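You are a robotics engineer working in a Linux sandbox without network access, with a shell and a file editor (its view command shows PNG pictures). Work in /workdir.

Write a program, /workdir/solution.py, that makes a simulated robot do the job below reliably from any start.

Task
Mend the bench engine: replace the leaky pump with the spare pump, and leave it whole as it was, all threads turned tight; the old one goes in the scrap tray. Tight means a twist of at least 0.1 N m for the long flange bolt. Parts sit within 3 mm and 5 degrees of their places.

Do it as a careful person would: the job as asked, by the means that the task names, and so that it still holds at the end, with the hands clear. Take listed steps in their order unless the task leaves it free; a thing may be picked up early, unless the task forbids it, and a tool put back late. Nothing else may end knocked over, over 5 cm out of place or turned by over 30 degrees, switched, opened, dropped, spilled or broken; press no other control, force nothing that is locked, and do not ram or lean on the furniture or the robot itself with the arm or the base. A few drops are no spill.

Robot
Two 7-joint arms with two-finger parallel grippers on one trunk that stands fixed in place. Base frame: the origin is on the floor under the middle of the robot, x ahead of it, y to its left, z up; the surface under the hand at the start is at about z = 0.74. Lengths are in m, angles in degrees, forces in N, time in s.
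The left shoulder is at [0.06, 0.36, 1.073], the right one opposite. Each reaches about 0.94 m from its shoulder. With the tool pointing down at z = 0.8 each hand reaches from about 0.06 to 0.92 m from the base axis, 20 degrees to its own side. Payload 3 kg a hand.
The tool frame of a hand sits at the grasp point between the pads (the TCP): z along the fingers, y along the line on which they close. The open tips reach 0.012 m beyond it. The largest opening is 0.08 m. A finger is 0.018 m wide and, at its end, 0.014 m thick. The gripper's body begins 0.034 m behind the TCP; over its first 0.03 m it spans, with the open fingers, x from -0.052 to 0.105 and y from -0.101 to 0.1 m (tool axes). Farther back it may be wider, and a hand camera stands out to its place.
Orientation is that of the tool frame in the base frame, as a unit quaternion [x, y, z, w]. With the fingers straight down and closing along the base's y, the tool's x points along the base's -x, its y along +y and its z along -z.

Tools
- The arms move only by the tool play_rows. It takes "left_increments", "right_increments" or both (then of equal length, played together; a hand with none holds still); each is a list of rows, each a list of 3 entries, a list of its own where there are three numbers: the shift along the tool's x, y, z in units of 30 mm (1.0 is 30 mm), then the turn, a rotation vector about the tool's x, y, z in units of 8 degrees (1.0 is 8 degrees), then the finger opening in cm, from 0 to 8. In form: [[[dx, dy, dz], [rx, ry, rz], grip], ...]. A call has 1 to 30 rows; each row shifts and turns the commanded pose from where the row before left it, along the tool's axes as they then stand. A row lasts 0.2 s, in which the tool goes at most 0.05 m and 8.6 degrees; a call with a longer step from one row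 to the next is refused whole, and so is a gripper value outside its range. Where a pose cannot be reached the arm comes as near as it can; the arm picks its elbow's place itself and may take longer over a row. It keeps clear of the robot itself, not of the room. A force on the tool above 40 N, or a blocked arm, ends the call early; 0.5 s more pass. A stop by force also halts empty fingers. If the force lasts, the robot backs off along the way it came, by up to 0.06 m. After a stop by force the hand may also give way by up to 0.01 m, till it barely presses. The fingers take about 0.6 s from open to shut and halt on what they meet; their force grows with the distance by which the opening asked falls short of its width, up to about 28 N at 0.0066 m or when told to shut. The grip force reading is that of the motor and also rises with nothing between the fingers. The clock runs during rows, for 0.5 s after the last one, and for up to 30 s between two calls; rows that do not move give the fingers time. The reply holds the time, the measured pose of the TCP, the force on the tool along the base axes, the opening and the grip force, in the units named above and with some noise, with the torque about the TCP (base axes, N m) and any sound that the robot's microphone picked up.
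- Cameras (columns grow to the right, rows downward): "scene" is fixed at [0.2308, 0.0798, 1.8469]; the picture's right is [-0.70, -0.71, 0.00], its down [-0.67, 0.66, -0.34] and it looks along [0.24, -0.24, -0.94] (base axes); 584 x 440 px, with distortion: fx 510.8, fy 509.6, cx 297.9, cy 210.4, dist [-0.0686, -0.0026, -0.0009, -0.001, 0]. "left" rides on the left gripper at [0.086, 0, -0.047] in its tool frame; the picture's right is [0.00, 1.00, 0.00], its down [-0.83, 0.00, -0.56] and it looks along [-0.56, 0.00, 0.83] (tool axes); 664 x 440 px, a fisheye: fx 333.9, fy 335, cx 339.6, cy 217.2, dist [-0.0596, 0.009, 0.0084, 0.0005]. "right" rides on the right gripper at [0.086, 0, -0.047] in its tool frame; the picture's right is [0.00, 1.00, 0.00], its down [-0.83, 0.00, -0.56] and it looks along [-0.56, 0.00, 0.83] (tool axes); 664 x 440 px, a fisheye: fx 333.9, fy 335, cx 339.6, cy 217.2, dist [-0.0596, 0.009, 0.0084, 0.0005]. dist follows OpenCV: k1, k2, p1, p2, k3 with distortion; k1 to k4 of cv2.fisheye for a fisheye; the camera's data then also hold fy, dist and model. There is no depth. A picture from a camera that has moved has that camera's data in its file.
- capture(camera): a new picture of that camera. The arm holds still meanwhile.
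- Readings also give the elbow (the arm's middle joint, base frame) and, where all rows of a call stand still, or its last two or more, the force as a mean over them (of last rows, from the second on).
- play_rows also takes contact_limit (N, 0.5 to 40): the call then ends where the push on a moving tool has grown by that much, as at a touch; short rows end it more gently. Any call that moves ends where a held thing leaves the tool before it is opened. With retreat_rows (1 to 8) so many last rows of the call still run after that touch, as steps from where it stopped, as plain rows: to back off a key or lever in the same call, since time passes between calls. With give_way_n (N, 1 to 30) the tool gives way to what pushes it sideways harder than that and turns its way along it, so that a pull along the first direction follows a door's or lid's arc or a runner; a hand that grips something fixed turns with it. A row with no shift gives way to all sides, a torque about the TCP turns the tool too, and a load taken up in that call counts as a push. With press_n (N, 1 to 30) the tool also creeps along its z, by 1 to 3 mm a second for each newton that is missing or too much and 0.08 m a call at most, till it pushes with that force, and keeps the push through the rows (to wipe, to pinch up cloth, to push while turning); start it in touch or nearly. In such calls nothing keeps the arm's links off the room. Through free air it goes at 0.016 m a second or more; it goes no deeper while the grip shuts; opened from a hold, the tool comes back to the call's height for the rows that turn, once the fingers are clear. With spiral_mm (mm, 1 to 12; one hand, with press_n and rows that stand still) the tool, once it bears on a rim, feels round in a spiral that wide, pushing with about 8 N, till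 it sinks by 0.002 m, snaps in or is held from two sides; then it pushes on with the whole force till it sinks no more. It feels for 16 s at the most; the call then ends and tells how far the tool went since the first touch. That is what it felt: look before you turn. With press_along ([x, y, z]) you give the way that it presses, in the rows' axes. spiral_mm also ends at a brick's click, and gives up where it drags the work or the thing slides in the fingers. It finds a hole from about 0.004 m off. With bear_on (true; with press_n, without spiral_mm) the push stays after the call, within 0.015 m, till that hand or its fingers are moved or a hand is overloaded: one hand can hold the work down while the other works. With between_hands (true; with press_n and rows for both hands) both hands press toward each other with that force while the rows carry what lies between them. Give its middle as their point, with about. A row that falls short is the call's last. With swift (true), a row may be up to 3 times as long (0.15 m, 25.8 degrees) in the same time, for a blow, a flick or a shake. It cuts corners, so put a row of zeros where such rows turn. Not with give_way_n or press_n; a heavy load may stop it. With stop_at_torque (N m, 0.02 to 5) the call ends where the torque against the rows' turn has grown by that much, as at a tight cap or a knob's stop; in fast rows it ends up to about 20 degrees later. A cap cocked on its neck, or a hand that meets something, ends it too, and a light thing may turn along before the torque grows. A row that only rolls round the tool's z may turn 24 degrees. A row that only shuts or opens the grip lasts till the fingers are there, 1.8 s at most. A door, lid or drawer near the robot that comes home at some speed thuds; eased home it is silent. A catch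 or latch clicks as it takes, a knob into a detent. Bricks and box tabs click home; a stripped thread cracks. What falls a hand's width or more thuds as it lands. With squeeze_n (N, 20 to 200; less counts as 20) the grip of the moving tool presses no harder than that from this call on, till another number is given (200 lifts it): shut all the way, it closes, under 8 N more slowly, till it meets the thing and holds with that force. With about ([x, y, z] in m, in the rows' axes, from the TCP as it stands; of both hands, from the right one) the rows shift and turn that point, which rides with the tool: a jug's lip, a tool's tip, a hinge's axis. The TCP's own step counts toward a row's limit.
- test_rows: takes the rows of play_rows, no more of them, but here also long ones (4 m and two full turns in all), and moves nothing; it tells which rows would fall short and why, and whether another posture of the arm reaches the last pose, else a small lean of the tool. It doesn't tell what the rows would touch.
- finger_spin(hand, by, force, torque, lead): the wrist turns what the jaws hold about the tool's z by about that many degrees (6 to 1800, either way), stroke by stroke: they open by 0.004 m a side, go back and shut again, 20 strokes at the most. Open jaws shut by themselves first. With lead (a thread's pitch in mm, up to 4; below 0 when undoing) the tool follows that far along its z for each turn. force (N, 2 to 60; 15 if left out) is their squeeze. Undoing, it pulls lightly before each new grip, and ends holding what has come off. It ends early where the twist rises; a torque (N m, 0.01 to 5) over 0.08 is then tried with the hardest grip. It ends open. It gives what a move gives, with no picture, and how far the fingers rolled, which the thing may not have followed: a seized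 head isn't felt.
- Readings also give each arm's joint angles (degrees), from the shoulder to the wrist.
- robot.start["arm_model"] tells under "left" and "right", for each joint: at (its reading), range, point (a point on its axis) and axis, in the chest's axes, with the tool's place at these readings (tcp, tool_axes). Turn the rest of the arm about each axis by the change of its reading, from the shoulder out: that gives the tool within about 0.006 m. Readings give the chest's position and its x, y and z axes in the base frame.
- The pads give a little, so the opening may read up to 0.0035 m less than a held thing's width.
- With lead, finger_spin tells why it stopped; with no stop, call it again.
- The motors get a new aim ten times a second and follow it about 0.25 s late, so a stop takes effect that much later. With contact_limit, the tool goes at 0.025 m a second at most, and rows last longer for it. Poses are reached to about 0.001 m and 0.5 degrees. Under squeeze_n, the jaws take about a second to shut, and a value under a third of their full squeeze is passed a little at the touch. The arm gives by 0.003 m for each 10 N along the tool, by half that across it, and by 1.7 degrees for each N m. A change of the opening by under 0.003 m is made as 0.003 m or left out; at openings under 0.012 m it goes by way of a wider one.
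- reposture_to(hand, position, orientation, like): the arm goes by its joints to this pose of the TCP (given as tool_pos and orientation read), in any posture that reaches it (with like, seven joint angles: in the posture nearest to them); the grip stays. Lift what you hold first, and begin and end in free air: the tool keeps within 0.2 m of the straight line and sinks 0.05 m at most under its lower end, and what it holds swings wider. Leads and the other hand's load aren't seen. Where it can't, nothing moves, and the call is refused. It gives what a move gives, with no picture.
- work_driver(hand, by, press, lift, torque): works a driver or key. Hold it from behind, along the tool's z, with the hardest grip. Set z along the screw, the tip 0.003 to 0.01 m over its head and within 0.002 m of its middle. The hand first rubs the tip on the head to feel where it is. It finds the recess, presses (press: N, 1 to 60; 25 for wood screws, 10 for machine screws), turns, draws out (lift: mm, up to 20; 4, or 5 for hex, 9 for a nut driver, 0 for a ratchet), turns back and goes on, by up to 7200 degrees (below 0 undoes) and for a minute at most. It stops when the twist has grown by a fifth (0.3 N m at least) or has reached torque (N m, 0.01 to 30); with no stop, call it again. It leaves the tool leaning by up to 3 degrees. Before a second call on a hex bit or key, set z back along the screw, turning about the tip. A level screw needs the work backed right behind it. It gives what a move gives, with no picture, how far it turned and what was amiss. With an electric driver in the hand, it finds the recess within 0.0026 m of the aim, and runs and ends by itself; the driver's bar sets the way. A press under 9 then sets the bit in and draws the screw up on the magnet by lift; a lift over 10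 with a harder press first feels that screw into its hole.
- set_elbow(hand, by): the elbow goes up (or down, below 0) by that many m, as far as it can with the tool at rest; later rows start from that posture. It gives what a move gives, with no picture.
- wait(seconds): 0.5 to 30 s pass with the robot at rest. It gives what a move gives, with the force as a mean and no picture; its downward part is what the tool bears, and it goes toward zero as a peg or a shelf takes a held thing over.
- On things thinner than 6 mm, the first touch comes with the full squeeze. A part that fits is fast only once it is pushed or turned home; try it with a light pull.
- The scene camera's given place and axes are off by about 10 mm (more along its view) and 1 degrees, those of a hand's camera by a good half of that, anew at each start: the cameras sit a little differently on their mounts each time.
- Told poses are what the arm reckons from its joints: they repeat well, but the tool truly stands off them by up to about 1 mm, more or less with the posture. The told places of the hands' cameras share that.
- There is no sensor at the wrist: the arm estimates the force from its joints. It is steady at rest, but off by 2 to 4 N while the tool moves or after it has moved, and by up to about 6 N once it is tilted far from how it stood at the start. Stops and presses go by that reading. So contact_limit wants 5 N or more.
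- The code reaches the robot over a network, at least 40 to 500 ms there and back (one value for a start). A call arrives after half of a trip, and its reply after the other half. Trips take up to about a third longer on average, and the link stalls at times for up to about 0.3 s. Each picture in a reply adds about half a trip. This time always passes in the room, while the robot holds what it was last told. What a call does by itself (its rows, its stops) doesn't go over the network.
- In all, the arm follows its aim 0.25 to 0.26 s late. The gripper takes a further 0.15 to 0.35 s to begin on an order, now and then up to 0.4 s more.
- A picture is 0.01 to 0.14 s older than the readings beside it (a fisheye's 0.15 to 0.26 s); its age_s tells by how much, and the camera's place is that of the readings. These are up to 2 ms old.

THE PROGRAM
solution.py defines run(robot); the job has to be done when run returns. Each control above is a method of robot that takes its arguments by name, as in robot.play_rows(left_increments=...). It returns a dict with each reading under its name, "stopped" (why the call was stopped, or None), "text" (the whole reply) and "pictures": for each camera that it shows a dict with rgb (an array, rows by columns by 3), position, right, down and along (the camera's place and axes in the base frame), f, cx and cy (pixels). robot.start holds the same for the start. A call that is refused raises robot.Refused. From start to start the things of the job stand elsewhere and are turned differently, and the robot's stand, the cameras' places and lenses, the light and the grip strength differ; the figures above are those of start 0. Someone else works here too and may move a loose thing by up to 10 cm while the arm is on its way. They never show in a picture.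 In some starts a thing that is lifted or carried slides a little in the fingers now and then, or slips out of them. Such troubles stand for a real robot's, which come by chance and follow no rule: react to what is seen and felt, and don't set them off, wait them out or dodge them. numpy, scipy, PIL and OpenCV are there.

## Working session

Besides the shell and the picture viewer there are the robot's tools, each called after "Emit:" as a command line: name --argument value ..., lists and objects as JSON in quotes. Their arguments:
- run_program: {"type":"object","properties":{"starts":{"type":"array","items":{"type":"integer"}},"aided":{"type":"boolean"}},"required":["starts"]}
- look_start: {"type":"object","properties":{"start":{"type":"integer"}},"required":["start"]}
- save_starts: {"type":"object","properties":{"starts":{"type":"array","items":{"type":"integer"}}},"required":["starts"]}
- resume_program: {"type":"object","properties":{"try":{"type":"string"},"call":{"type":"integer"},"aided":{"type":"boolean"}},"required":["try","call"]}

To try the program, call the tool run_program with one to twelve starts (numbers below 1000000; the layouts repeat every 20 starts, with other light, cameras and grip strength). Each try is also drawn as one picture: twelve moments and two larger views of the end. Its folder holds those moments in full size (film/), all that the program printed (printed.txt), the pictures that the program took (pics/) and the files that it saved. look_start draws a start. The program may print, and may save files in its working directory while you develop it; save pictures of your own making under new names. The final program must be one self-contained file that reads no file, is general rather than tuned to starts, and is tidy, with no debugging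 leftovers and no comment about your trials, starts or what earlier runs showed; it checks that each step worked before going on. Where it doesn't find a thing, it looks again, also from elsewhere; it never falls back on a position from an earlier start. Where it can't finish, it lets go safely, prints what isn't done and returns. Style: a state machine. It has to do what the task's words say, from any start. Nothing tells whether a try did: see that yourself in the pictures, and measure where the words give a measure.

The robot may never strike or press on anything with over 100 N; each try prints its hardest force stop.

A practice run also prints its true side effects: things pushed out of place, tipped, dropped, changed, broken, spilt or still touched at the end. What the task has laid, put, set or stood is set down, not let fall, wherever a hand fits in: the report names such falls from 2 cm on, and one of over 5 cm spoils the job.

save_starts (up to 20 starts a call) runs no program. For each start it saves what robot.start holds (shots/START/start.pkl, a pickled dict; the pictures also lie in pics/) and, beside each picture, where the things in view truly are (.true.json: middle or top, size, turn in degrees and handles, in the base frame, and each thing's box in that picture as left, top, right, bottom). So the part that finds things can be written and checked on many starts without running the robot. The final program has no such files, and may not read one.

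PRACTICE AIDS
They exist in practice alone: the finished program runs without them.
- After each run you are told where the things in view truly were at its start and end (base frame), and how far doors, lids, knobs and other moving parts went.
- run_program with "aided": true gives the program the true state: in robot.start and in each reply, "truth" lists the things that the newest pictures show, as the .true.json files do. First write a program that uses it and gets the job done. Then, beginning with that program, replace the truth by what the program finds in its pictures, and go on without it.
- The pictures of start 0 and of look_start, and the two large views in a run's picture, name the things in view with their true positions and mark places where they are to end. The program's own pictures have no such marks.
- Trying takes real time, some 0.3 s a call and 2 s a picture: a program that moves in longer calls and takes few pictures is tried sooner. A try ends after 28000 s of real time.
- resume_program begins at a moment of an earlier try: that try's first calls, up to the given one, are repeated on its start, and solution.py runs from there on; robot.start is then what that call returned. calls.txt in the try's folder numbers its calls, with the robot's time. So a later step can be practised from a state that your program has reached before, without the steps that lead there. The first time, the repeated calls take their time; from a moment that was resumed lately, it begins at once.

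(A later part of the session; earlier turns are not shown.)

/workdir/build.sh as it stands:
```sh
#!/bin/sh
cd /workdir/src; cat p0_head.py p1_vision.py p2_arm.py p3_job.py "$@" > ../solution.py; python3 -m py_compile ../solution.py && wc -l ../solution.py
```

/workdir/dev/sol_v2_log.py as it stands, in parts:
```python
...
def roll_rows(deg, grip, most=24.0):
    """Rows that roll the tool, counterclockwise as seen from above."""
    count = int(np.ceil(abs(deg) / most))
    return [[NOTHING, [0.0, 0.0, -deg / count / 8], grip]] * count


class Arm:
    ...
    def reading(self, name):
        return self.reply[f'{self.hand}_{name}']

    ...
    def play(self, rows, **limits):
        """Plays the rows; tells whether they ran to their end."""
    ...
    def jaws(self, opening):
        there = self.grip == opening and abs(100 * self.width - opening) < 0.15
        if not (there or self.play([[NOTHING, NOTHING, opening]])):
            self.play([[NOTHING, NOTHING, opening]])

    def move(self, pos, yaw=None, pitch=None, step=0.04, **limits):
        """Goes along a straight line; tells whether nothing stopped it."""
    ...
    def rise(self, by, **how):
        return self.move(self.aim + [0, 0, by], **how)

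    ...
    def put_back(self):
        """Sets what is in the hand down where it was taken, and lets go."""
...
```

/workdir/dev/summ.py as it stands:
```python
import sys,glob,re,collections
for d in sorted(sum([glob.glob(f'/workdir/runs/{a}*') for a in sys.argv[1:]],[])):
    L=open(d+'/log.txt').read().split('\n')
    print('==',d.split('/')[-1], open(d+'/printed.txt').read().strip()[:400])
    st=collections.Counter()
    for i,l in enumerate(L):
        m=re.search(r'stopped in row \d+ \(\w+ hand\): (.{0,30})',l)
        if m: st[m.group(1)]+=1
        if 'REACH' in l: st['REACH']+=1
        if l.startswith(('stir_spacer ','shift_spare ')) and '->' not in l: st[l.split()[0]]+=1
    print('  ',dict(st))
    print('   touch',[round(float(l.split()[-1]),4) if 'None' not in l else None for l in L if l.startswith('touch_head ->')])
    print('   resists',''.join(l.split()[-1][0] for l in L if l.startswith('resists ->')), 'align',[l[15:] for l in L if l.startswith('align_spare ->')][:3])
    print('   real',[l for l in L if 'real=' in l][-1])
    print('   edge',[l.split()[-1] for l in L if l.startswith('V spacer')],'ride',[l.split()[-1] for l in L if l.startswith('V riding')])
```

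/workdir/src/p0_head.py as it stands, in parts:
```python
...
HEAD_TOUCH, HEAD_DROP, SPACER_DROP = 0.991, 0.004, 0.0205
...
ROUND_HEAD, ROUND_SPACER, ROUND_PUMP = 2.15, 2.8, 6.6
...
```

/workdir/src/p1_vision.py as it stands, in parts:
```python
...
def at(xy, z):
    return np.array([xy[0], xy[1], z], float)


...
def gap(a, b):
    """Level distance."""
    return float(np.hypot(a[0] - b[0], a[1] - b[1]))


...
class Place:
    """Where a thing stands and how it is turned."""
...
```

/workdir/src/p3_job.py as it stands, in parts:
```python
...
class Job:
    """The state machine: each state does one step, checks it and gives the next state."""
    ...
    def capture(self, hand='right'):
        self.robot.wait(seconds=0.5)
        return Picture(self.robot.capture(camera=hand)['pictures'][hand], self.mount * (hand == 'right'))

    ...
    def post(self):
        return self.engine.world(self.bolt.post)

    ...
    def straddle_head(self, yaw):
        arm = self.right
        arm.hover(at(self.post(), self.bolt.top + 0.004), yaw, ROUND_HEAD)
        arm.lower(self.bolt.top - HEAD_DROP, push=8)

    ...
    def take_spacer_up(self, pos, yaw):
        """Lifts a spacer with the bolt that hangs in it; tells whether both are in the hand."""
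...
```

Emit:
run_program --starts '[1,7,13,15,3,6,4,11]' --aided true

```text
start 1: the program ran to its end; ended at 696 s after 354 calls; force stops 0; side effects: none; picture: runs/027_start1/film.png
truly, at the start (base frame, m): spare pump middle [0.601, -0.208, 0.808], turned -54.0 degrees; spacer middle [0.464, 0.215, 0.945], turned -90.0 degrees; spacer middle [0.464, 0.065, 0.945], turned -90.0 degrees; spacer middle [0.614, 0.14, 0.945], turned -90.0 degrees; long flange bolt middle [0.464, 0.215, 0.939], turned -90.0 degrees; long flange bolt middle [0.464, 0.065, 0.939], turned -90.0 degrees; long flange bolt middle [0.614, 0.14, 0.939], turned -90.0 degrees; leaky pump middle [0.53, 0.14, 0.963], turned -90.0 degrees; swap scrap top [0.555, 0.425, 0.756], turned -90.0 degrees; bench engine middle [0.56, 0.14, 0.846], turned -90.0 degrees; scrap tray middle [0.555, 0.425, 0.767], turned -90.0 degrees
truly, at the end (base frame, m): spare pump middle [0.601, -0.208, 0.808], turned -54.0 degrees; spacer middle [0.464, 0.215, 0.945], turned -90.0 degrees; spacer middle [0.43, -0.03, 0.814], turned -90.0 degrees; spacer middle [0.614, 0.14, 0.945], turned -90.0 degrees; long flange bolt middle [0.464, 0.215, 0.939], turned -90.0 degrees; long flange bolt middle [0.431, -0.03, 0.808], turned -179.0 degrees; long flange bolt middle [0.614, 0.14, 0.946], turned 149.0 degrees; leaky pump middle [0.53, 0.14, 0.963], turned -90.0 degrees; swap scrap top [0.555, 0.425, 0.756], turned -90.0 degrees; bench engine middle [0.56, 0.14, 0.846], turned -90.0 degrees; engine board middle [0.555, 0.14, 0.766], turned -90.0 degrees; pump change leaflet middle [0.872, 0.196, 0.873], turned -101.0 degrees
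Trying again: the right bolt did not come out with its spacer.
Trying again: the right bolt did not come out with its spacer.
Trying again: the front bolt did not come out with its spacer.
Trying again: the front bolt did not come out with its spacer.
Trying again: the front bolt did not come out with its spacer.
Trying again: the front bolt did not come out with its spacer.
Stopped, as the front bolt did not come out with its spacer. Not done: the right bolt is in the rack; the front bolt is in the leaky pump; the left bolt is in the leaky pump; the leaky pump is not in the scrap tray; the spare pump is not on the engine.

start 7: the program ran to its end; ended at 1747 s after 815 calls; force stops 0; side effects: none; picture: runs/027_start7/film.png
truly, at the start (base frame, m): spare pump middle [0.629, -0.504, 0.808], turned 55.0 degrees; spacer middle [0.564, -0.085, 0.945], turned -90.0 degrees; spacer middle [0.564, -0.235, 0.945], turned -90.0 degrees; spacer middle [0.714, -0.16, 0.945], turned -90.0 degrees; long flange bolt middle [0.564, -0.085, 0.939], turned -90.0 degrees; long flange bolt middle [0.564, -0.235, 0.939], turned -90.0 degrees; long flange bolt middle [0.714, -0.16, 0.939], turned -90.0 degrees; leaky pump middle [0.63, -0.16, 0.963], turned -90.0 degrees; swap scrap top [0.655, 0.125, 0.756], turned -90.0 degrees; bench engine middle [0.66, -0.16, 0.846], turned -90.0 degrees
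truly, at the end (base frame, m): spare pump middle [0.63, -0.16, 0.963], turned -90.0 degrees; spacer middle [0.564, -0.085, 0.945], turned -88.0 degrees; spacer middle [0.564, -0.234, 0.945], turned -90.0 degrees; spacer middle [0.714, -0.16, 0.945], turned -90.0 degrees; long flange bolt middle [0.564, -0.085, 0.939], turned -110.0 degrees; long flange bolt middle [0.564, -0.235, 0.939], turned 14.0 degrees; long flange bolt middle [0.714, -0.16, 0.939], turned -19.0 degrees; leaky pump middle [0.653, 0.12, 0.812], turned -90.0 degrees; bench engine middle [0.66, -0.16, 0.846], turned -90.0 degrees
Trying again: the right bolt did not come out with its spacer.
Trying again: the right bolt did not come out with its spacer.
Trying again: the front bolt did not come out with its spacer.
Trying again: the left bolt did not come out with its spacer.
Trying again: the left bolt did not come out with its spacer.
Trying again: the leaky pump did not come off.
Trying again: the spare pump did not come up.
Trying again: the left bolt did not come out of the rack.
Trying again: the front bolt did not come out of the rack.
Trying again: the right bolt did not come out of the rack.
Done: the spare pump is on, its bolts are tight and the leaky pump is in the scrap tray.

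start 13: the program ran to its end; ended at 518 s after 219 calls; force stops 0; side effects: none; picture: runs/027_start13/film.png
truly, at the start (base frame, m): spare pump middle [0.554, -0.476, 0.808], turned -88.0 degrees; spacer middle [0.364, -0.085, 0.945], turned -90.0 degrees; spacer middle [0.364, -0.235, 0.945], turned -90.0 degrees; spacer middle [0.514, -0.16, 0.945], turned -90.0 degrees; long flange bolt middle [0.364, -0.085, 0.939], turned -90.0 degrees; long flange bolt middle [0.364, -0.235, 0.939], turned -90.0 degrees; long flange bolt middle [0.514, -0.16, 0.939], turned -90.0 degrees; leaky pump middle [0.43, -0.16, 0.963], turned -90.0 degrees; swap scrap top [0.455, 0.125, 0.756], turned -90.0 degrees; bench engine middle [0.46, -0.16, 0.846], turned -90.0 degrees; scrap tray middle [0.455, 0.125, 0.767], turned -90.0 degrees; pump change leaflet middle [0.737, -0.074, 0.873], turned -88.0 degrees; engine board middle [0.455, -0.16, 0.766], turned -90.0 degrees
truly, at the end (base frame, m): spare pump middle [0.554, -0.476, 0.808], turned -88.0 degrees; spacer middle [0.364, -0.085, 0.945], turned -90.0 degrees; spacer middle [0.364, -0.235, 0.945], turned -91.0 degrees; spacer middle [0.514, -0.16, 0.945], turned -90.0 degrees; long flange bolt middle [0.364, -0.085, 0.939], turned -90.0 degrees; long flange bolt middle [0.364, -0.235, 0.946], turned -178.0 degrees; long flange bolt middle [0.514, -0.16, 0.939], turned -90.0 degrees; leaky pump middle [0.43, -0.16, 0.963], turned -90.0 degrees; swap scrap top [0.455, 0.125, 0.756], turned -90.0 degrees; bench engine middle [0.46, -0.16, 0.846], turned -90.0 degrees; engine board middle [0.455, -0.16, 0.766], turned -90.0 degrees
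Trying again: the right bolt did not come out with its spacer.
Trying again: the right bolt did not come out with its spacer.
Trying again: the right bolt did not come out with its spacer.
Trying again: the right bolt did not come out with its spacer.
Stopped, as the right bolt did not come out with its spacer. Not done: the right bolt is in the leaky pump; the front bolt is in the leaky pump; the left bolt is in the leaky pump; the leaky pump is not in the scrap tray; the spare pump is not on the engine.

start 15: the program ran to its end; ended at 1619 s after 805 calls; force stops 0; side effects: none; picture: runs/027_start15/film.png
truly, at the start (base frame, m): spare pump middle [0.553, -0.325, 0.808], turned -100.0 degrees; spacer middle [0.464, 0.015, 0.945], turned -90.0 degrees; spacer middle [0.464, -0.135, 0.945], turned -90.0 degrees; spacer middle [0.614, -0.06, 0.945], turned -90.0 degrees; long flange bolt middle [0.464, 0.015, 0.939], turned -90.0 degrees; long flange bolt middle [0.464, -0.135, 0.939], turned -90.0 degrees; long flange bolt middle [0.614, -0.06, 0.939], turned -90.0 degrees; leaky pump middle [0.53, -0.06, 0.963], turned -90.0 degrees; swap scrap top [0.555, 0.225, 0.756], turned -90.0 degrees; bench engine middle [0.56, -0.06, 0.846], turned -90.0 degrees; scrap tray middle [0.555, 0.225, 0.767], turned -90.0 degrees
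truly, at the end (base frame, m): spare pump middle [0.53, -0.06, 0.963], turned -90.0 degrees; spacer middle [0.464, 0.014, 0.945], turned -91.0 degrees; spacer middle [0.464, -0.135, 0.945], turned -90.0 degrees; spacer middle [0.615, -0.06, 0.945], turned -90.0 degrees; long flange bolt middle [0.464, 0.015, 0.939], turned 130.0 degrees; long flange bolt middle [0.464, -0.135, 0.939], turned -61.0 degrees; long flange bolt middle [0.614, -0.06, 0.939], turned -25.0 degrees; leaky pump middle [0.554, 0.216, 0.812], turned -90.0 degrees; swap scrap top [0.555, 0.225, 0.756], turned -90.0 degrees; bench engine middle [0.56, -0.06, 0.846], turned -90.0 degrees
Trying again: the spare pump could not be shifted.
Trying again: the right bolt did not come out with its spacer.
Trying again: the right bolt did not come out with its spacer.
Trying again: the front bolt did not come out with its spacer.
Trying again: the left bolt did not come out with its spacer.
Trying again: the leaky pump did not come off.
Trying again: the left bolt did not come out of the rack.
Trying again: the left bolt did not come out of the rack.
Trying again: the front bolt did not come out of the rack.
Trying again: the right bolt did not come out of the rack.
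Done: the spare pump is on, its bolts are tight and the leaky pump is in the scrap tray.

start 3: the program ran to its end; ended at 1216 s after 621 calls; force stops 0; side effects: none; picture: runs/027_start3/film.png
truly, at the start (base frame, m): spare pump middle [0.613, -0.451, 0.808], turned -150.0 degrees; spacer middle [0.514, 0.015, 0.945], turned -90.0 degrees; spacer middle [0.514, -0.135, 0.945], turned -90.0 degrees; spacer middle [0.664, -0.06, 0.945], turned -90.0 degrees; long flange bolt middle [0.514, 0.015, 0.939], turned -90.0 degrees; long flange bolt middle [0.514, -0.135, 0.939], turned -90.0 degrees; long flange bolt middle [0.664, -0.06, 0.939], turned -90.0 degrees; leaky pump middle [0.58, -0.06, 0.963], turned -90.0 degrees; swap scrap top [0.605, 0.225, 0.756], turned -90.0 degrees; bench engine middle [0.61, -0.06, 0.846], turned -90.0 degrees
truly, at the end (base frame, m): spare pump middle [0.613, -0.451, 0.808], turned -151.0 degrees; spacer middle [0.514, 0.015, 0.945], turned -90.0 degrees; spacer middle [0.479, -0.229, 0.814], turned -90.0 degrees; spacer middle [0.478, -0.276, 0.814], turned 178.0 degrees; long flange bolt middle [0.514, 0.015, 0.946], turned 180.0 degrees; long flange bolt middle [0.479, -0.23, 0.808], turned 80.0 degrees; long flange bolt middle [0.479, -0.276, 0.808], turned -54.0 degrees; leaky pump middle [0.58, -0.06, 0.963], turned -90.0 degrees; swap scrap top [0.605, 0.225, 0.756], turned -90.0 degrees; bench engine middle [0.61, -0.06, 0.846], turned -90.0 degrees; engine board middle [0.605, -0.06, 0.766], turned -90.0 degrees
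Trying again: the right bolt did not come out with its spacer.
Trying again: the right bolt did not come out with its spacer.
Trying again: the right bolt did not come out with its spacer.
Trying again: the right bolt did not come out with its spacer.
Trying again: the front bolt did not come out with its spacer.
Trying again: the front bolt did not come out with its spacer.
Trying again: the front bolt did not come out with its spacer.
Trying again: the front bolt did not come out with its spacer.
Trying again: the left bolt did not come out with its spacer.
Trying again: the left bolt did not come out with its spacer.
Trying again: the left bolt did not come out with its spacer.
Trying again: the left bolt did not come out with its spacer.
Stopped, as the left bolt did not come out with its spacer. Not done: the right bolt is in the rack; the front bolt is in the rack; the left bolt is in the leaky pump; the leaky pump is not in the scrap tray; the spare pump is not on the engine.

start 6: the program ran to its end; ended at 700 s after 353 calls; force stops 0; side effects: none; picture: runs/027_start6/film.png
truly, at the start (base frame, m): spare pump middle [0.612, -0.512, 0.808], turned -170.0 degrees; spacer middle [0.514, -0.035, 0.945], turned -90.0 degrees; spacer middle [0.514, -0.185, 0.945], turned -90.0 degrees; spacer middle [0.664, -0.11, 0.945], turned -90.0 degrees; long flange bolt middle [0.514, -0.035, 0.939], turned -90.0 degrees; long flange bolt middle [0.514, -0.185, 0.939], turned -90.0 degrees; long flange bolt middle [0.664, -0.11, 0.939], turned -90.0 degrees; leaky pump middle [0.58, -0.11, 0.963], turned -90.0 degrees; swap scrap top [0.605, 0.175, 0.756], turned -90.0 degrees; bench engine middle [0.61, -0.11, 0.846], turned -90.0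 degrees; scrap tray middle [0.605, 0.175, 0.767], turned -90.0 degrees
truly, at the end (base frame, m): spare pump middle [0.612, -0.512, 0.808], turned -170.0 degrees; spacer middle [0.514, -0.035, 0.945], turned -90.0 degrees; spacer middle [0.481, -0.28, 0.814], turned -90.0 degrees; spacer middle [0.665, -0.11, 0.945], turned -90.0 degrees; long flange bolt middle [0.514, -0.035, 0.939], turned -90.0 degrees; long flange bolt middle [0.481, -0.28, 0.808], turned 61.0 degrees; long flange bolt middle [0.664, -0.11, 0.946], turned 151.0 degrees; leaky pump middle [0.58, -0.11, 0.963], turned -90.0 degrees; swap scrap top [0.605, 0.175, 0.756], turned -90.0 degrees; bench engine middle [0.61, -0.11, 0.846], turned -90.0 degrees; engine board middle [0.605, -0.11, 0.766], turned -90.0 degrees; pump change leaflet middle [0.924, -0.112, 0.873], turned -77.0 degrees
Trying again: the right bolt did not come out with its spacer.
Trying again: the right bolt did not come out with its spacer.
Trying again: the front bolt did not come out with its spacer.
Trying again: the front bolt did not come out with its spacer.
Trying again: the front bolt did not come out with its spacer.
Trying again: the front bolt did not come out with its spacer.
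Stopped, as the front bolt did not come out with its spacer. Not done: the right bolt is in the rack; the front bolt is in the leaky pump; the left bolt is in the leaky pump; the leaky pump is not in the scrap tray; the spare pump is not on the engine.

start 4: the program ran to its end; ended at 1195 s after 606 calls; force stops 0; side effects: none; picture: runs/027_start4/film.png
truly, at the start (base frame, m): spare pump middle [0.479, -0.327, 0.808], turned 136.0 degrees; spacer middle [0.464, 0.065, 0.945], turned -90.0 degrees; spacer middle [0.464, -0.085, 0.945], turned -90.0 degrees; spacer middle [0.614, -0.01, 0.945], turned -90.0 degrees; long flange bolt middle [0.464, 0.065, 0.939], turned -90.0 degrees; long flange bolt middle [0.464, -0.085, 0.939], turned -90.0 degrees; long flange bolt middle [0.614, -0.01, 0.939], turned -90.0 degrees; leaky pump middle [0.53, -0.01, 0.963], turned -90.0 degrees; swap scrap top [0.555, 0.275, 0.756], turned -90.0 degrees
truly, at the end (base frame, m): spare pump middle [0.529, -0.327, 0.808], turned 136.0 degrees; spacer middle [0.464, 0.065, 0.945], turned -90.0 degrees; spacer middle [0.431, -0.18, 0.814], turned -90.0 degrees; spacer middle [0.431, -0.226, 0.814], turned -180.0 degrees; long flange bolt middle [0.464, 0.065, 0.946], turned 178.0 degrees; long flange bolt middle [0.431, -0.18, 0.808], turned 79.0 degrees; long flange bolt middle [0.431, -0.226, 0.808], turned -60.0 degrees; leaky pump middle [0.53, -0.01, 0.963], turned -90.0 degrees; swap scrap top [0.555, 0.275, 0.756], turned -90.0 degrees; bench engine middle [0.56, -0.01, 0.846], turned -90.0 degrees; engine board middle [0.555, -0.01, 0.766], turned -90.0 degrees
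Trying again: the spare pump could not be shifted.
Trying again: the right bolt did not come out with its spacer.
Trying again: the right bolt did not come out with its spacer.
Trying again: the right bolt did not come out with its spacer.
Trying again: the right bolt did not come out with its spacer.
Trying again: the front bolt did not come out with its spacer.
Trying again: the front bolt did not come out with its spacer.
Trying again: the left bolt did not come out with its spacer.
Trying again: the left bolt did not come out with its spacer.
Trying again: the left bolt did not come out with its spacer.
Trying again: the left bolt did not come out with its spacer.
Stopped, as the left bolt did not come out with its spacer. Not done: the right bolt is in the rack; the front bolt is in the rack; the left bolt is in the leaky pump; the leaky pump is not in the scrap tray; the spare pump is not on the engine.

start 11: the program ran to its end; ended at 1937 s after 1026 calls; force stops 0; side effects: none; picture: runs/027_start11/film.png
truly, at the start (base frame, m): spare pump middle [0.515, -0.292, 0.808], turned -143.0 degrees; spacer middle [0.414, 0.065, 0.945], turned -90.0 degrees; spacer middle [0.414, -0.085, 0.945], turned -90.0 degrees; spacer middle [0.564, -0.01, 0.945], turned -90.0 degrees; long flange bolt middle [0.414, 0.065, 0.939], turned -90.0 degrees; long flange bolt middle [0.414, -0.085, 0.939], turned -90.0 degrees; long flange bolt middle [0.564, -0.01, 0.939], turned -90.0 degrees; leaky pump middle [0.48, -0.01, 0.963], turned -90.0 degrees; swap scrap top [0.505, 0.275, 0.756], turned -90.0 degrees; bench engine middle [0.51, -0.01, 0.846], turned -90.0 degrees; pump change leaflet middle [0.809, -0.029, 0.873], turned -85.0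 degrees
truly, at the end (base frame, m): spare pump middle [0.48, -0.01, 0.963], turned -90.0 degrees; spacer middle [0.414, 0.065, 0.945], turned -91.0 degrees; spacer middle [0.414, -0.084, 0.945], turned -91.0 degrees; spacer middle [0.565, -0.01, 0.945], turned -90.0 degrees; long flange bolt middle [0.414, -0.085, 0.939], turned 5.0 degrees; long flange bolt middle [0.564, -0.01, 0.939], turned -84.0 degrees; leaky pump middle [0.504, 0.27, 0.812], turned -90.0 degrees; bench engine middle [0.51, -0.01, 0.846], turned -90.0 degrees
Trying again: the spare pump could not be shifted.
Trying again: the right bolt did not come out with its spacer.
Trying again: the right bolt did not come out with its spacer.
Trying again: the right bolt did not come out with its spacer.
Trying again: the right bolt did not come out with its spacer.
Trying again: the front bolt did not come out with its spacer.
Trying again: the front bolt did not come out with its spacer.
Trying again: the front bolt did not come out with its spacer.
Trying again: the left bolt did not come out with its spacer.
Trying again: the left bolt did not come out with its spacer.
Trying again: the left bolt did not come out with its spacer.
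Trying again: the left bolt did not come out with its spacer.
Trying again: the leaky pump did not come off.
Trying again: the left bolt did not come out of the rack.
Trying again: the front bolt did not come out of the rack.
Trying again: the right bolt did not come out of the rack.
Done: the spare pump is on, its bolts are tight and the leaky pump is in the scrap tray.
```

```bash
cd /workdir; python3 dev/summ.py 027 | grep -E "^==|edge|touch" | cut -c1-420 | sed 's/Trying again.*//'; awk '/^lift_bolt right/{c++} c>=1' runs/027_start13/log.txt | grep -v "     T" | cut -c1-170 | sed -n 1,75p
```

```text
== 027_start1 
   touch [0.9908, 0.9983, 0.9981, 0.9982, 0.998, 0.9982, 0.8596, 0.9909, 0.9981, 0.9983, 0.9984, 0.9982, 0.9984, 0.998, 0.9984, 0.9984, 0.9983]
   edge ['1.34', '1.36', '0.92'] ride []
== 027_start11 
   touch [0.9906, 0.998, 0.9981, 0.9979, 0.998, 0.9982, 0.9981, 0.9981, 0.9979, 0.9977, 0.8597, 0.9904, 0.9979, 0.998, 0.9981, 0.998, 0.9981, 0.998, 0.998, 0.8598, 0.9908, 0.9982, 0.9981, 0.9982, 0.998, 0.9981, 0.9979, 0.9981, 0.998, 0.9981, 0.8596, 0.998, 0.9953, 0.998, 0.9953, 0.9981, 0.9954, 0.9909, 0.9904, 0.9905]
   real touch_head left t=1923 real=1981
   edge ['1.40', '1.34', '1.29', '1.20', '1.49', '1.41', '1.33', '1.23', '1.58', '1.74', '1.49', '1.59'] ride ['0.99', '1.00', '0.96', '0.96', '0.99']
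== 027_start13 
   touch [0.9907, 0.998, 0.9981, 0.9982, 0.9981, 0.9982, 0.998, 0.9982, 0.9981, 0.9983]
   edge ['1.59'] ride []
== 027_start15 
   touch [0.9908, 0.9983, 0.9983, 0.9984, 0.9984, 0.9983, 0.8599, 0.9911, 0.9985, 0.9985, 0.9987, 0.8597, 0.9904, 0.9979, 0.9979, 0.9982, 0.8599, 0.9983, 0.9952, 0.9985, 0.9957, 0.9981, 0.9955, 0.9907, 0.9911, 0.9911]
   real touch_head left t=1606 real=1679
   edge ['1.27', '1.27', '0.84', '0.89', '1.44', '1.47', '1.34', '1.33', '1.24', '1.34', '1.55', '1.50'] ride ['1.00', '0.98', '0.62', '0.30', '0.99']
== 027_start3 
   touch [0.9904, 0.9978, 0.9977, 0.9979, 0.9977, 0.9976, 0.9978, 0.9977, 0.9977, 0.9978, 0.8592, 0.9901, 0.9975, 0.9977, 0.9976, 0.9975, 0.9975, 0.9977, 0.9974, 0.9977, 0.9976, 0.8597, 0.9919, 0.9995, 0.9996, 0.9993, 0.9994, 0.9995, 0.9992, 0.9994, 0.9995, 0.9993]
   edge ['1.50', '1.53', '0.99', '0.84', '1.27'] ride []
== 027_start4 
   touch [0.9906, 0.9981, 0.998, 0.998, 0.9982, 0.998, 0.998, 0.9979, 0.9979, 0.9979, 0.8597, 0.9904, 0.998, 0.9979, 0.998, 0.9981, 0.9979, 0.8598, 0.9906, 0.9981, 0.9982, 0.9981, 0.9981, 0.9984, 0.9981, 0.9983, 0.998, 0.9982]
   edge ['1.23', '1.26', '0.93', '0.88', '1.55'] ride ['0.98', '0.99']
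== 027_start6 
   touch [0.9904, 0.9979, 0.9979, 0.998, 0.998, 0.998, 0.8597, 0.9907, 0.9979, 0.9978, 0.9981, 0.998, 0.9981, 0.9979, 0.9979, 0.9981, 0.9981]
   edge ['1.28', '1.47', '0.90'] ride []
== 027_start7 
   touch [0.9908, 0.9983, 0.9983, 0.9982, 0.9981, 0.9983, 0.8597, 0.9909, 0.9983, 0.9982, 0.9983, 0.8597, 0.9909, 0.9982, 0.9983, 0.9981, 0.9982, 0.9984, 0.8601, 0.9983, 0.9956, 0.9982, 0.9957, 0.9982, 0.9955, 0.9909, 0.991, 0.991]
   real touch_head left t=1732 real=1760
   edge ['1.50', '1.52', '1.03', '0.98', '1.64', '1.66', '1.41', '1.34', '1.31', '1.28', '1.67', '1.65'] ride ['0.98', '0.98', '0.99', '0.99']
lift_bolt right t=214 real=219
  [216] r n1  p[ 0.3642 -0.2359  1.0033] e[-0.2 -0.3 90. ] F[1.6, 0.8, -0.5] w0.028 g0.1  
  [218] r n2  p[ 0.3641 -0.2364  1.0049] e[-0.2 -9.9 90.1] F[1.8, 0.5, -0.6] w0.028 g0.1  
  [220] r n9 8 p[ 0.3644 -0.2359  0.9708] e[-0.3 -9.8 90.1] F[0.6, 1.2, 0.5] w0.028 g0.0  
  [222] r n1  p[ 0.3643 -0.236   0.9709] e[-0.2 -9.8 89.9] F[0.5, 1.2, 0.8] w0.0174 g22.5  
  [226] r n13 10 p[ 0.364  -0.2358  1.021 ] e[-0.2 -9.8 89.9] F[1.6, 0.4, -1.3] w0.0174 g23.0  
  [227] r n3  p[ 0.3638 -0.236   1.0508] e[-0.2 -9.8 89.9] F[0.4, -0.3, -1.7] w0.0174 g22.8  
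V spacer_edge 1.59
  [236] r n28 10 p[ 0.3647 -0.2356  0.971 ] e[-0.3 -9.8 90.1] F[1.9, 0.6, 0.6] w0.0174 g22.8 stopped in row 28 (right hand): the force on the tool changed by as much as 
  [238] r n2 10 p[ 0.3648 -0.2356  0.971 ] e[  0.  -10.1  90. ] F[-0.4, 0.3, 8.0] w0.0175 g22.7  
  [240] r n1  p[ 0.3647 -0.2357  0.971 ] e[  0.2 -10.1  90.1] F[2.6, 0.8, 0.4] w0.0284 g0.0  
  [241] r n1  p[ 0.3643 -0.2358  0.9977] e[  0.1 -10.   90.1] F[2.4, -0.6, -1.2] w0.0284 g0.0  
lift_bolt -> feel_bolt
feel_bolt right t=241 real=254
  [244] r n3  p[ 0.3642 -0.2364  1.0995] e[  0.1 -10.1  89.9] F[2.3, 0.5, -1.4] w0.0284 g0.0  
  [248] r n13  p[ 0.4188 -0.1616  1.1553] e[ 0.2  0.3 -0.3] F[1.2, -0.8, -0.6] w0.0284 g0.1  
touch_head right t=248 real=259
  [253] r n12  p[ 0.3643 -0.2361  1.1102] e[ 0.4 -0.1 90. ] F[1.0, 0.8, 0.3] w0.0284 g0.0  
  [255] r n1  p[ 0.3643 -0.2362  1.1103] e[ 0.4  0.1 89.7] F[1.0, 0.1, 0.0] w0.0 g16.4  
  [257] r n5  p[ 0.3642 -0.2361  1.003 ] e[ 0.1 -0.1 89.7] F[3.6, -2.8, 0.1] w0.0 g16.3  
  [259] r n8 6 p[ 0.3643 -0.2364  0.9981] e[ 0.1 -0.1 89.7] F[3.4, -2.3, 0.5] w0.0 g16.2 stopped in row 4 (right hand): the force on the tool changed by as much as  
  [260] r n5 6 p[ 0.3643 -0.2364  0.9981] e[ 0.1 -0.1 89.7] F[3.5, -2.3, 0.8] w0.0 g15.7 stopped in row 3 (right hand): the force on the tool changed by as much as  
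  [262] r n1  p[ 0.3642 -0.2362  1.0035] e[ 0.1 -0.1 89.7] F[2.9, -1.0, -0.4] w0.0 g16.3  
touch_head -> 0.9981
feel_bolt -> undo_bolt
undo_bolt right t=262 real=271
  [263] r n1  p[ 0.3642 -0.2362  1.0033] e[ 0.1 -0.1 89.7] F[2.9, -0.9, -0.3] w0.022 g0.1  
  [265] r n4  p[ 0.3644 -0.2352  1.0018] e[-0.3 -0.1 59.9] F[0.7, 0.9, -0.8] w0.022 g0.0  
  [267] r n3 8 p[ 0.3644 -0.2352  0.9943] e[-0.4 -0.  60.1] F[0.8, 1.5, -0.6] w0.022 g0.1  
  [276] r n24  p[ 0.3648 -0.2351  0.9937] e[-0.1 -0.2 59.7] F[3.8, 1.1, 1.0] w0.0218 g0.0  
  [277] r n1 12 p[ 0.3644 -0.2351  0.994 ] e[-0.1 -0.1 60. ] F[3.3, 1.1, 0.4] w0.0218 g0.1  
  [283] r n16  p[ 0.3641 -0.2355  0.9941] e[ 0.1 -0.1 59.3] F[1.8, 0.5, 0.4] w0.0214 g0.0  
touch_head right t=283 real=292
  [285] r n1  p[ 0.364  -0.2354  1.0032] e[ 0.1 -0.1 60. ] F[2.4, 1.2, -0.3] w0.0214 g0.1  
  [286] r n1  p[ 0.3639 -0.2354  1.0036] e[ 0.1 -0.1 60. ] F[2.5, 0.9, -0.2] w0.0 g16.3  
  [288] r n5  p[ 0.3642 -0.2354  1.0038] e[ 0.1 -0.1 90.3] F[1.8, 0.6, -1.2] w0.0 g16.4  
  [290] r n8 6 p[ 0.3641 -0.2356  0.9982] e[ 0.1 -0.1 90.2] F[1.1, 0.9, -1.0] w0.0 g16.7 stopped in row 4 (right hand): the force on the tool changed by as much as  
  [292] r n5 6 p[ 0.364  -0.2357  0.9982] e[ 0.1 -0.1 90.2] F[1.2, 0.8, -0.7] w0.0 g16.0 stopped in row 2 (right hand): the force on the tool changed by as much as  
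  [293] r n1  p[ 0.3639 -0.2355  1.0029] e[ 0.1 -0.1 90.2] F[0.6, 1.6, -1.6] w0.0 g15.4  
touch_head -> 0.9982
undo_bolt -> lift_bolt
lift_bolt right t=293 real=304
  [295] r n1  p[ 0.364  -0.2354  1.005 ] e[ 0.1 -0.1 90.2] F[0.8, 1.6, -1.5] w0.0 g16.5  
  [296] r n1  p[ 0.364  -0.2354  1.0048] e[-0.2  0.  90.2] F[1.0, 1.7, -1.2] w0.028 g0.0  
  [298] r n2  p[ 0.3644 -0.2348  1.0053] e[ -0.2 -10.   89.8] F[1.6, 0.6, -0.9] w0.028 g0.0  
  [299] r n1 12 p[ 0.3648 -0.2349  1.0052] e[-0.1 -9.9 89.8] F[1.9, 0.5, -0.9] w0.028 g0.1  
  [300] r n1 12 p[ 0.3642 -0.2361  1.0053] e[-0.1 -9.9 89.8] F[2.0, 0.4, -0.8] w0.028 g0.0  
  [303] r n9 8 p[ 0.3653 -0.2359  0.9704] e[-0.1 -9.9 89.8] F[1.1, 0.2, -1.8] w0.028 g0.1  
  [305] r n1  p[ 0.3645 -0.2359  0.9705] e[-0.1 -9.9 89.8] F[-1.7, 0.7, -1.9] w0.0175 g22.9  
  [307] r n13 10 p[ 0.3644 -0.2358  0.978 ] e[-0.1 -9.9 89.8] F[1.9, 1.9, -2.8] w0.0174 g23.0 stopped in row 4 (right hand): the force on the tool changed by as much as  
  [309] r n4 10 p[ 0.3647 -0.2364  0.9704] e[-0.1 -9.9 89.8] F[1.1, 1.5, -1.4] w0.0174 g23.2 stopped in row 4 (right hand): the force on the tool changed by as much as  
  [310] r n1 10 p[ 0.3647 -0.2365  0.9704] e[  0.1 -10.1  89.7] F[-1.7, 0.8, 6.9] w0.0175 g23.0  
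  [312] r n1  p[ 0.3647 -0.2365  0.9704] e[  0.2 -10.2  89.7] F[1.5, 1.2, -1.0] w0.0284 g0.0  
  [313] r n1  p[ 0.3645 -0.2364  0.9975] e[  0.2 -10.2  89.7] F[0.7, 1.1, -2.3] w0.0284 g0.1  
lift_bolt -> feel_bolt
feel_bolt right t=313 real=328
  [316] r n3  p[ 0.3654 -0.2371  1.0994] e[  0.  -10.2  89.6] F[2.7, 0.1, 0.1] w0.0284 g0.1  
  [320] r n13  p[ 0.4196 -0.1616  1.155 ] e[0.1 0.3 0.1] F[2.8, -0.7, -1.0] w0.0284 g0.0  
touch_head right t=320 real=334
  [325] r n12  p[ 0.3644 -0.236   1.1095] e[ 0.1 -0.4 90. ] F[3.5, 1.5, -1.3] w0.0284 g0.1  
  [327] r n1  p[ 0.3648 -0.2363  1.1097] e[ 0.2 -0.3 90.2] F[3.6, 1.4, -1.6] w0.0 g16.2  
  [329] r n5  p[ 0.3639 -0.2361  1.0029] e[ 0.2 -0.3 90.3] F[2.7, 1.4, 0.1] w0.0 g16.2  
  [331] r n7 6 p[ 0.3643 -0.236   0.9982] e[ 0.2 -0.3 90.3] F[2.5, 0.7, 1.0] w0.0 g15.9 stopped in row 4 (right hand): the force on the tool changed by as much as  
  [332] r n5 6 p[ 0.3641 -0.236   0.9981] e[-0.2 -0.1 89.9] F[2.0, 1.0, 0.5] w0.0 g16.3 stopped in row 2 (right hand): the force on the tool changed by as much as  
  [334] r n1  p[ 0.3643 -0.2359  1.0034] e[-0.   0.3 89.9] F[2.3, 0.4, 1.1] w0.0 g16.0  
touch_head -> 0.9981
feel_bolt -> undo_bolt
undo_bolt right t=334 real=346
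  [335] r n1  p[ 0.3642 -0.2358  1.0032] e[ 0.1  0.2 89.9] F[2.4, 0.4, 1.2] w0.022 g0.0  
  [337] r n5  p[ 0.365  -0.2351  1.0022] e[ 0.2  0.3 59.7] F[1.1, 0.3, -0.4] w0.022 g0.2  
  [339] r n3 8 p[ 0.3647 -0.2356  0.9938] e[ 0.1  0.4 59.9] F[2.4, 0.9, 0.7] w0.022 g0.1  
  [348] r n24  p[ 0.3646 -0.2355  0.9937] e[ 0.4 -0.1 59.6] F[3.0, 1.9, 0.3] w0.0216 g0.1  
  [354] r n16  p[ 0.3655 -0.2359  0.9937] e[ 0.3 -0.  59.5] F[2.0, 1.0, -0.5] w0.0211 g0.0  
touch_head right t=354 real=367
  [355] r n1  p[ 0.3652 -0.2359  1.0031] e[ 0.3 -0.  60. ] F[1.9, 1.3, -0.3] w0.0211 g0.1  
```

```bash
cd /workdir; for s in 13 3 7 11; do echo "== $s"; grep -E "^(undo_bolt|lift_bolt) ->|T long|^V spacer" runs/027_start$s/log.txt | sed 's/T long flange bolt//; s/undo_bolt -> lift_bolt/U/; s/lift_bolt -> feel_bolt/FAIL/; s/lift_bolt -> park_bolt/OK/; s/V spacer_edge.*/(lifted)/' | tr -s ' ' | tr '\n' ' ' | cut -c1-1700; echo; done
```

```text
== 13
 [0.364, -0.085, 0.939] -90.0 0  [0.364, -0.235, 0.939] -90.0 0  [0.514, -0.16, 0.939] -90.0 0 U  [0.364, -0.235, 0.946] -179.0 0 (lifted) FAIL U FAIL U FAIL U FAIL U  [0.364, -0.235, 0.946] -178.0 0 

== 3
 [0.514, 0.015, 0.939] -90.0 0  [0.514, -0.135, 0.939] -90.0 0  [0.664, -0.06, 0.939] -90.0 0 U  [0.513, -0.135, 0.946] 144.0 0 (lifted) FAIL  [0.514, -0.135, 0.946] 142.0 0 U  [0.514, -0.135, 0.946] 144.0 0 FAIL U FAIL  [0.514, -0.135, 0.946] 143.0 0 U FAIL  [0.513, -0.135, 0.946] 143.0 0 U  [0.513, -0.135, 0.946] 84.0 0 (lifted) OK  [0.514, -0.136, 1.017] 80.0 0  [0.479, -0.23, 0.808] 80.0 0 U  [0.663, -0.06, 0.946] 152.0 0 (lifted) FAIL  [0.664, -0.06, 0.946] 154.0 0 U  [0.664, -0.06, 0.946] 152.0 0 FAIL U  [0.664, -0.06, 0.946] 151.0 0 FAIL U FAIL  [0.664, -0.06, 0.946] 153.0 0 U  [0.664, -0.06, 0.946] 30.0 0 (lifted) OK  [0.664, -0.061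, 1.018] 30.0 1  [0.479, -0.276, 0.808] -54.0 0 U  [0.514, 0.015, 0.946] -178.0 0 (lifted) FAIL U  [0.514, 0.015, 0.946] -179.0 0 FAIL U FAIL U  [0.514, 0.015, 0.946] 179.0 0 FAIL U  [0.514, 0.015, 0.946] 180.0 0 

== 7
 [0.564, -0.085, 0.939] -90.0 0  [0.564, -0.235, 0.939] -90.0 0  [0.714, -0.16, 0.939] -90.0 0 U  [0.564, -0.235, 0.946] -179.0 0 (lifted) FAIL U  [0.564, -0.235, 0.946] 180.0 0 FAIL U  [0.564, -0.234, 0.946] 120.0 0 (lifted) OK  [0.563, -0.235, 1.018] 122.0 0  [0.531, -0.329, 0.808] 123.0 0 U  [0.714, -0.16, 0.946] 152.0 0 (lifted) FAIL U  [0.714, -0.159, 0.946] 91.0 0 (lifted) OK  [0.713, -0.16, 1.025] 91.0 1  [0.531, -0.374, 0.808] 1.0 0 U  [0.564, -0.084, 0.946] -179.0 0 (lifted) FAIL  [0.564, -0.085, 0.946] 178.0 0 U  [0.564, -0.085, 0.946] 179.0 0 FAIL U  [0.564, -0.084, 0.946] 0.0 0 (lifted) OK  [0.564, -0.086, 1.018] 0.0 0  [0.531, -0.42, 0.808] 0.0 0 (lifted)  [0.531, -0.42, 0.808] 3.0 0 (lifted)  [0.53, -0.42, 0.887] 3.0 1  [0.564, -0.085, 0.946] 1.0 0  [0.564, -0.085, 0.943] -1.0 0 (lifted) (lifted)  [0.531, -0.374, 0.887] 1.0 0  [0.714, -0.159, 0.946] 90.0 0  [0.714, -0.159, 0.943] 91.0 0 (lifted) (lifted)  [0.531, -0.329, 0.887] 123.0 1  [0.564, -0.235, 0.946] 124.0 0  [0.564, -0.235, 0.946] 123.0 0  [0.564, -0.235, 0.943] 121.0 0  [0.564, -0.235, 0.939] 14.0 0  [0.714, -0.16, 0.943] 91.0 0  [0.714, -0.16, 0.939] -19.0 0  [0.564, -0.085, 0.939] -110.0 0 

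== 11
 [0.414, 0.065, 0.939] -90.0 0  [0.414, -0.085, 0.939] -90.0 0  [0.564, -0.01, 0.939] -90.0 0 U  [0.414, -0.085, 0.946] -179.0 0 (lifted) FAIL  [0.414, -0.085, 0.946] -180.0 0 U  [0.414, -0.085, 0.946] 176.0 0 FAIL U  [0.414, -0.085, 0.946] -178.0 0 FAIL U FAIL U  [0.414, -0.085, 0.946] 120.0 0 (lifted) OK  [0.414, -0.084, 1.018] 117.0 1  [0.381, -0.181, 0.808] 116.0 0 U  [0.564, -0.01, 0.946] 150.0 0 (lifted) FAIL  [0.564, -0.01, 0.946] 148.0 0 U FAIL  [0.564, -0.01, 0.946] 149.0 0 U FAIL  [0.564, -0.01, 0.946] 151.0 0 U  [0.564, -0.01, 0.946] 30.0 0 (lifted) OK  [0.564, -0.01, 1.018] 29.0 0  [0.379, -0.226, 0.808] -61.0 0 U  [0.414, 0.065, 0.946] -179.0 0 (lifted) FAIL U FAIL U FAIL  [0.414, 0.065, 0.946] -180.0 0 U FAIL  [0.414, 0.065, 0.946] -175.0 0 U  [0.414, 0.065, 0.946] 179.0 0 (lifted) OK  [0.414, 0.066, 1.018] -175.0 0  [0.38, -0.269, 0.808] -175.0 0 (lifted)  [0.38, -0.27, 0.808] -177.0 0 (lifted)  [0.38, -0.27, 0.887] -176.0 2  [0.414, 0.065, 0.946] -177.0 0  [0.414, 0.065, 0.943] 180.0 0 (lifted)  [0.38, -0.226, 0.808] -61.0 0 (lifted)  [0.379, -0.226, 0.887] -62.0 0  [0.564, -0.01, 0.946] 28.0 0  [0.564, -0.01, 0.943] 29.0 0 (lifted) (lifted)  [0.38, -0.181, 0.887] 116.0 0  [0.414, -0.085, 0.946] 119.0 0  [0.414, -0.085, 0.943] 120.0 0  [0.414, -0.085, 0.939] 5.0 0  [0.564, -0.01, 0.939] -84.0 0  [0.414, 0.065, 0.939] 71.0 0 
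```

```bash
cd /workdir; awk '$0 ~ /./' runs/027_start13/calls.txt | sed -n '78,100p' | cut -c1-150; grep "survey ->" runs/027_start13/log.txt
```

```text
78 228.8 s wait
79 229.4 s capture
80 236.4 s play_rows
81 237.9 s play_rows
82 240.2 s play_rows
83 241.4 s play_rows
84 241.9 s capture
85 243.8 s play_rows
86 247.5 s play_rows
87 249.1 s wait
88 249.6 s capture
89 253.3 s play_rows
90 255.0 s play_rows
91 257.0 s play_rows
92 258.9 s play_rows
93 260.5 s play_rows
94 261.7 s play_rows
95 263.4 s play_rows
96 265.2 s play_rows
97 266.8 s play_rows
98 276.1 s play_rows
99 277.3 s play_rows
100 283.4 s play_rows
survey -> check_rack Place(xy=array([ 0.4146, -0.1609]), yaw=np.float64(-0.13389873208303182)) Place(xy=array([ 0.3301, -0.3762]), yaw=np.float64(89.77917694867219)) [ 0.003  -0.0008  0.0002  0.0033 -0.0015  0.0037] Place(xy=array([0.455, 0.118]), yaw=np.float64(0.0))
```

```bash
cd /workdir; cat > src/dev_e21.py <<'E'


def run(robot):
    np.set_printoptions(suppress=True, precision=4, linewidth=200)
    J = Job(robot); R = J.right
    J.engine = Place(np.array([0.4146, -0.1609]), -0.13); b = J.bolt; b.tight, b.top = 0.9907, 0.9981
    def truth():
        tr = robot.capture(camera='right').get('truth') or []
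        return [(o['centre'][2], o['yaw'], o['tilt']) for o in tr if o['name'] == 'long flange bolt' and gap(o['centre'], J.post()) < 0.02]
    print(truth())
    J.straddle_head(60)
    for k in range(9):
        R.jaws(0.0); w = [R.width]; m = []
        for _ in range(4):
            R.play(roll_rows(15, 0.0, 8)); w.append(R.width); m.append(R.reading('moment')[2])
        t = truth(); R.jaws(ROUND_HEAD); R.play(roll_rows(-60, ROUND_HEAD))
        print(k, w, m, t, truth())
    print(J.take_spacer_up(at(J.post(), b.tight - SPACER_DROP), 90), truth())
E
./build.sh dev_e21.py
```

```text
949 ../solution.py
```

Emit:
resume_program --try "027_start13" --call 94 --aided true

```text
start 13: the program crashed; ended at 379 s after 85 calls; force stops 0; side effects: none; picture: runs/028_start13/film.png
truly, at the start (base frame, m): spare pump middle [0.554, -0.476, 0.808], turned -88.0 degrees; spacer middle [0.364, -0.085, 0.945], turned -90.0 degrees; spacer middle [0.364, -0.235, 0.945], turned -90.0 degrees; spacer middle [0.514, -0.16, 0.945], turned -90.0 degrees; long flange bolt middle [0.364, -0.085, 0.939], turned -90.0 degrees; long flange bolt middle [0.364, -0.235, 0.939], turned -90.0 degrees; long flange bolt middle [0.514, -0.16, 0.939], turned -90.0 degrees; leaky pump middle [0.43, -0.16, 0.963], turned -90.0 degrees; swap scrap top [0.455, 0.125, 0.756], turned -90.0 degrees; bench engine middle [0.46, -0.16, 0.846], turned -90.0 degrees; scrap tray middle [0.455, 0.125, 0.767], turned -90.0 degrees; pump change leaflet middle [0.737, -0.074, 0.873], turned -88.0 degrees; engine board middle [0.455, -0.16, 0.766], turned -90.0 degrees
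truly, at the end (base frame, m): spare pump middle [0.554, -0.476, 0.808], turned -88.0 degrees; spacer middle [0.364, -0.085, 0.945], turned -90.0 degrees; spacer middle [0.364, -0.234, 0.945], turned -90.0 degrees; spacer middle [0.514, -0.16, 0.945], turned -90.0 degrees; long flange bolt middle [0.364, -0.085, 0.939], turned -90.0 degrees; long flange bolt middle [0.364, -0.235, 0.946], turned -178.0 degrees; long flange bolt middle [0.514, -0.16, 0.939], turned -90.0 degrees; leaky pump middle [0.43, -0.16, 0.963], turned -90.0 degrees; swap scrap top [0.455, 0.125, 0.756], turned -90.0 degrees; bench engine middle [0.46, -0.16, 0.846], turned -90.0 degrees; engine board middle [0.455, -0.16, 0.766], turned -90.0 degrees; pump change leaflet middle [0.737, -0.074, 0.873], turned -88.0 degrees; scrap tray middle [0.455, 0.125, 0.767], turned -90.0 degrees
[(0.946, -179.0, 0)]
0 [0.012, 0.0127, 0.0137, 0.0133, 0.012] [-0.27, -0.25, -0.15, -0.11] [(0.946, -179.0, 0)] [(0.946, -179.0, 0)]
1 [0.012, 0.0127, 0.0137, 0.0133, 0.012] [-0.17, -0.31, -0.22, -0.18] [(0.946, -179.0, 0)] [(0.946, -179.0, 0)]
2 [0.012, 0.013, 0.0137, 0.0133, 0.012] [-0.18, -0.08, -0.2, -0.36] [(0.946, -179.0, 0)] [(0.946, -179.0, 0)]
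3 [0.012, 0.0127, 0.0137, 0.0133, 0.012] [-0.17, -0.3, -0.09, -0.2] [(0.946, -179.0, 0)] [(0.946, -179.0, 0)]
4 [0.012, 0.0127, 0.0137, 0.0133, 0.012] [-0.21, -0.16, -0.07, 0.01] [(0.946, -179.0, 0)] [(0.946, -179.0, 0)]
5 [0.012, 0.0127, 0.0137, 0.0133, 0.012] [-0.21, -0.1, 0.06, -0.11] [(0.946, -178.0, 0)] [(0.946, -178.0, 0)]
6 [0.012, 0.0127, 0.0137, 0.0133, 0.012] [-0.3, -0.15, 0.07, -0.08] [(0.946, -178.0, 0)] [(0.946, -178.0, 0)]
7 [0.012, 0.0129, 0.0137, 0.0133, 0.012] [-0.36, -0.34, -0.21, -0.17] [(0.946, -179.0, 0)] [(0.946, -179.0, 0)]
8 [0.012, 0.0127, 0.0137, 0.0133, 0.012] [-0.18, -0.21, -0.13, -0.14] [(0.946, -178.0, 0)] [(0.946, -178.0, 0)]
Traceback (most recent call last):
  File "solution.py", line 949, in run
    print(J.take_spacer_up(at(J.post(), b.tight - SPACER_DROP), 90), truth())
          ~~~~~~~~~~~~~~~~^^^^^^^^^^^^^^^^^^^^^^^^^^^^^^^^^^^^^^^^^
  File "solution.py", line 644, in take_spacer_up
    arm.hover(pos + [0, 0, 0.035], yaw, ROUND_SPACER, self.lean())
                                                      ~~~~~~~~~^^
  File "solution.py", line 588, in lean
    return self.bolt.lean if self.cramped() else 0.0
                             ~~~~~~~~~~~~^^
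  File "solution.py", line 552, in cramped
    return gap(self.rack.world(RACK_HOLES.spots[2]), RIGHT_SHOULDER) < FOLDED_REACH
               ^^^^^^^^^^^^^^^
AttributeError: 'NoneType' object has no attribute 'world'
```

```bash
cd /workdir; cat > src/dev_e21.py <<'E'


def run(robot):
    np.set_printoptions(suppress=True, precision=4, linewidth=200)
    J = Job(robot); R = J.right
    J.engine = Place(np.array([0.4146, -0.1609]), -0.13); b = J.bolt; b.tight, b.top = 0.9907, 0.9981
    J.rack = Place(np.array([0.3301, -0.3762]), 89.8); J.doubts = lambda *a: False
    def truth():
        tr = robot.capture(camera='right').get('truth') or []
        return [(o['centre'][2], o['yaw']) for o in tr if o['name'] == 'long flange bolt' and gap(o['centre'], J.post()) < 0.02]
    def stroke(deg):
        R.move(R.aim, 90 - deg / 2); R.jaws(0.0); w = [R.width]
        for _ in range(2):
            R.play(roll_rows(deg / 2, 0.0)); w.append(R.width)
        R.jaws(ROUND_HEAD)
        return 'WEDGE' if np.ptp(w) > 0.0005 else 'free', truth()
    for n_in in (1, 2, 3, 6, 1, 2, 3, 6):
        J.straddle_head(60)
        print('n_in', n_in, 'first back', stroke(60), '| in', [stroke(-60) for _ in range(n_in)], '| out', [stroke(60) for _ in range(n_in + 3)])
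        ok = J.take_spacer_up(at(J.post(), b.tight - SPACER_DROP), 90); print('   lift', ok, truth())
        if ok: R.put_back(); R.rise(0.03)
E
./build.sh dev_e21.py
```

```text
952 ../solution.py
```

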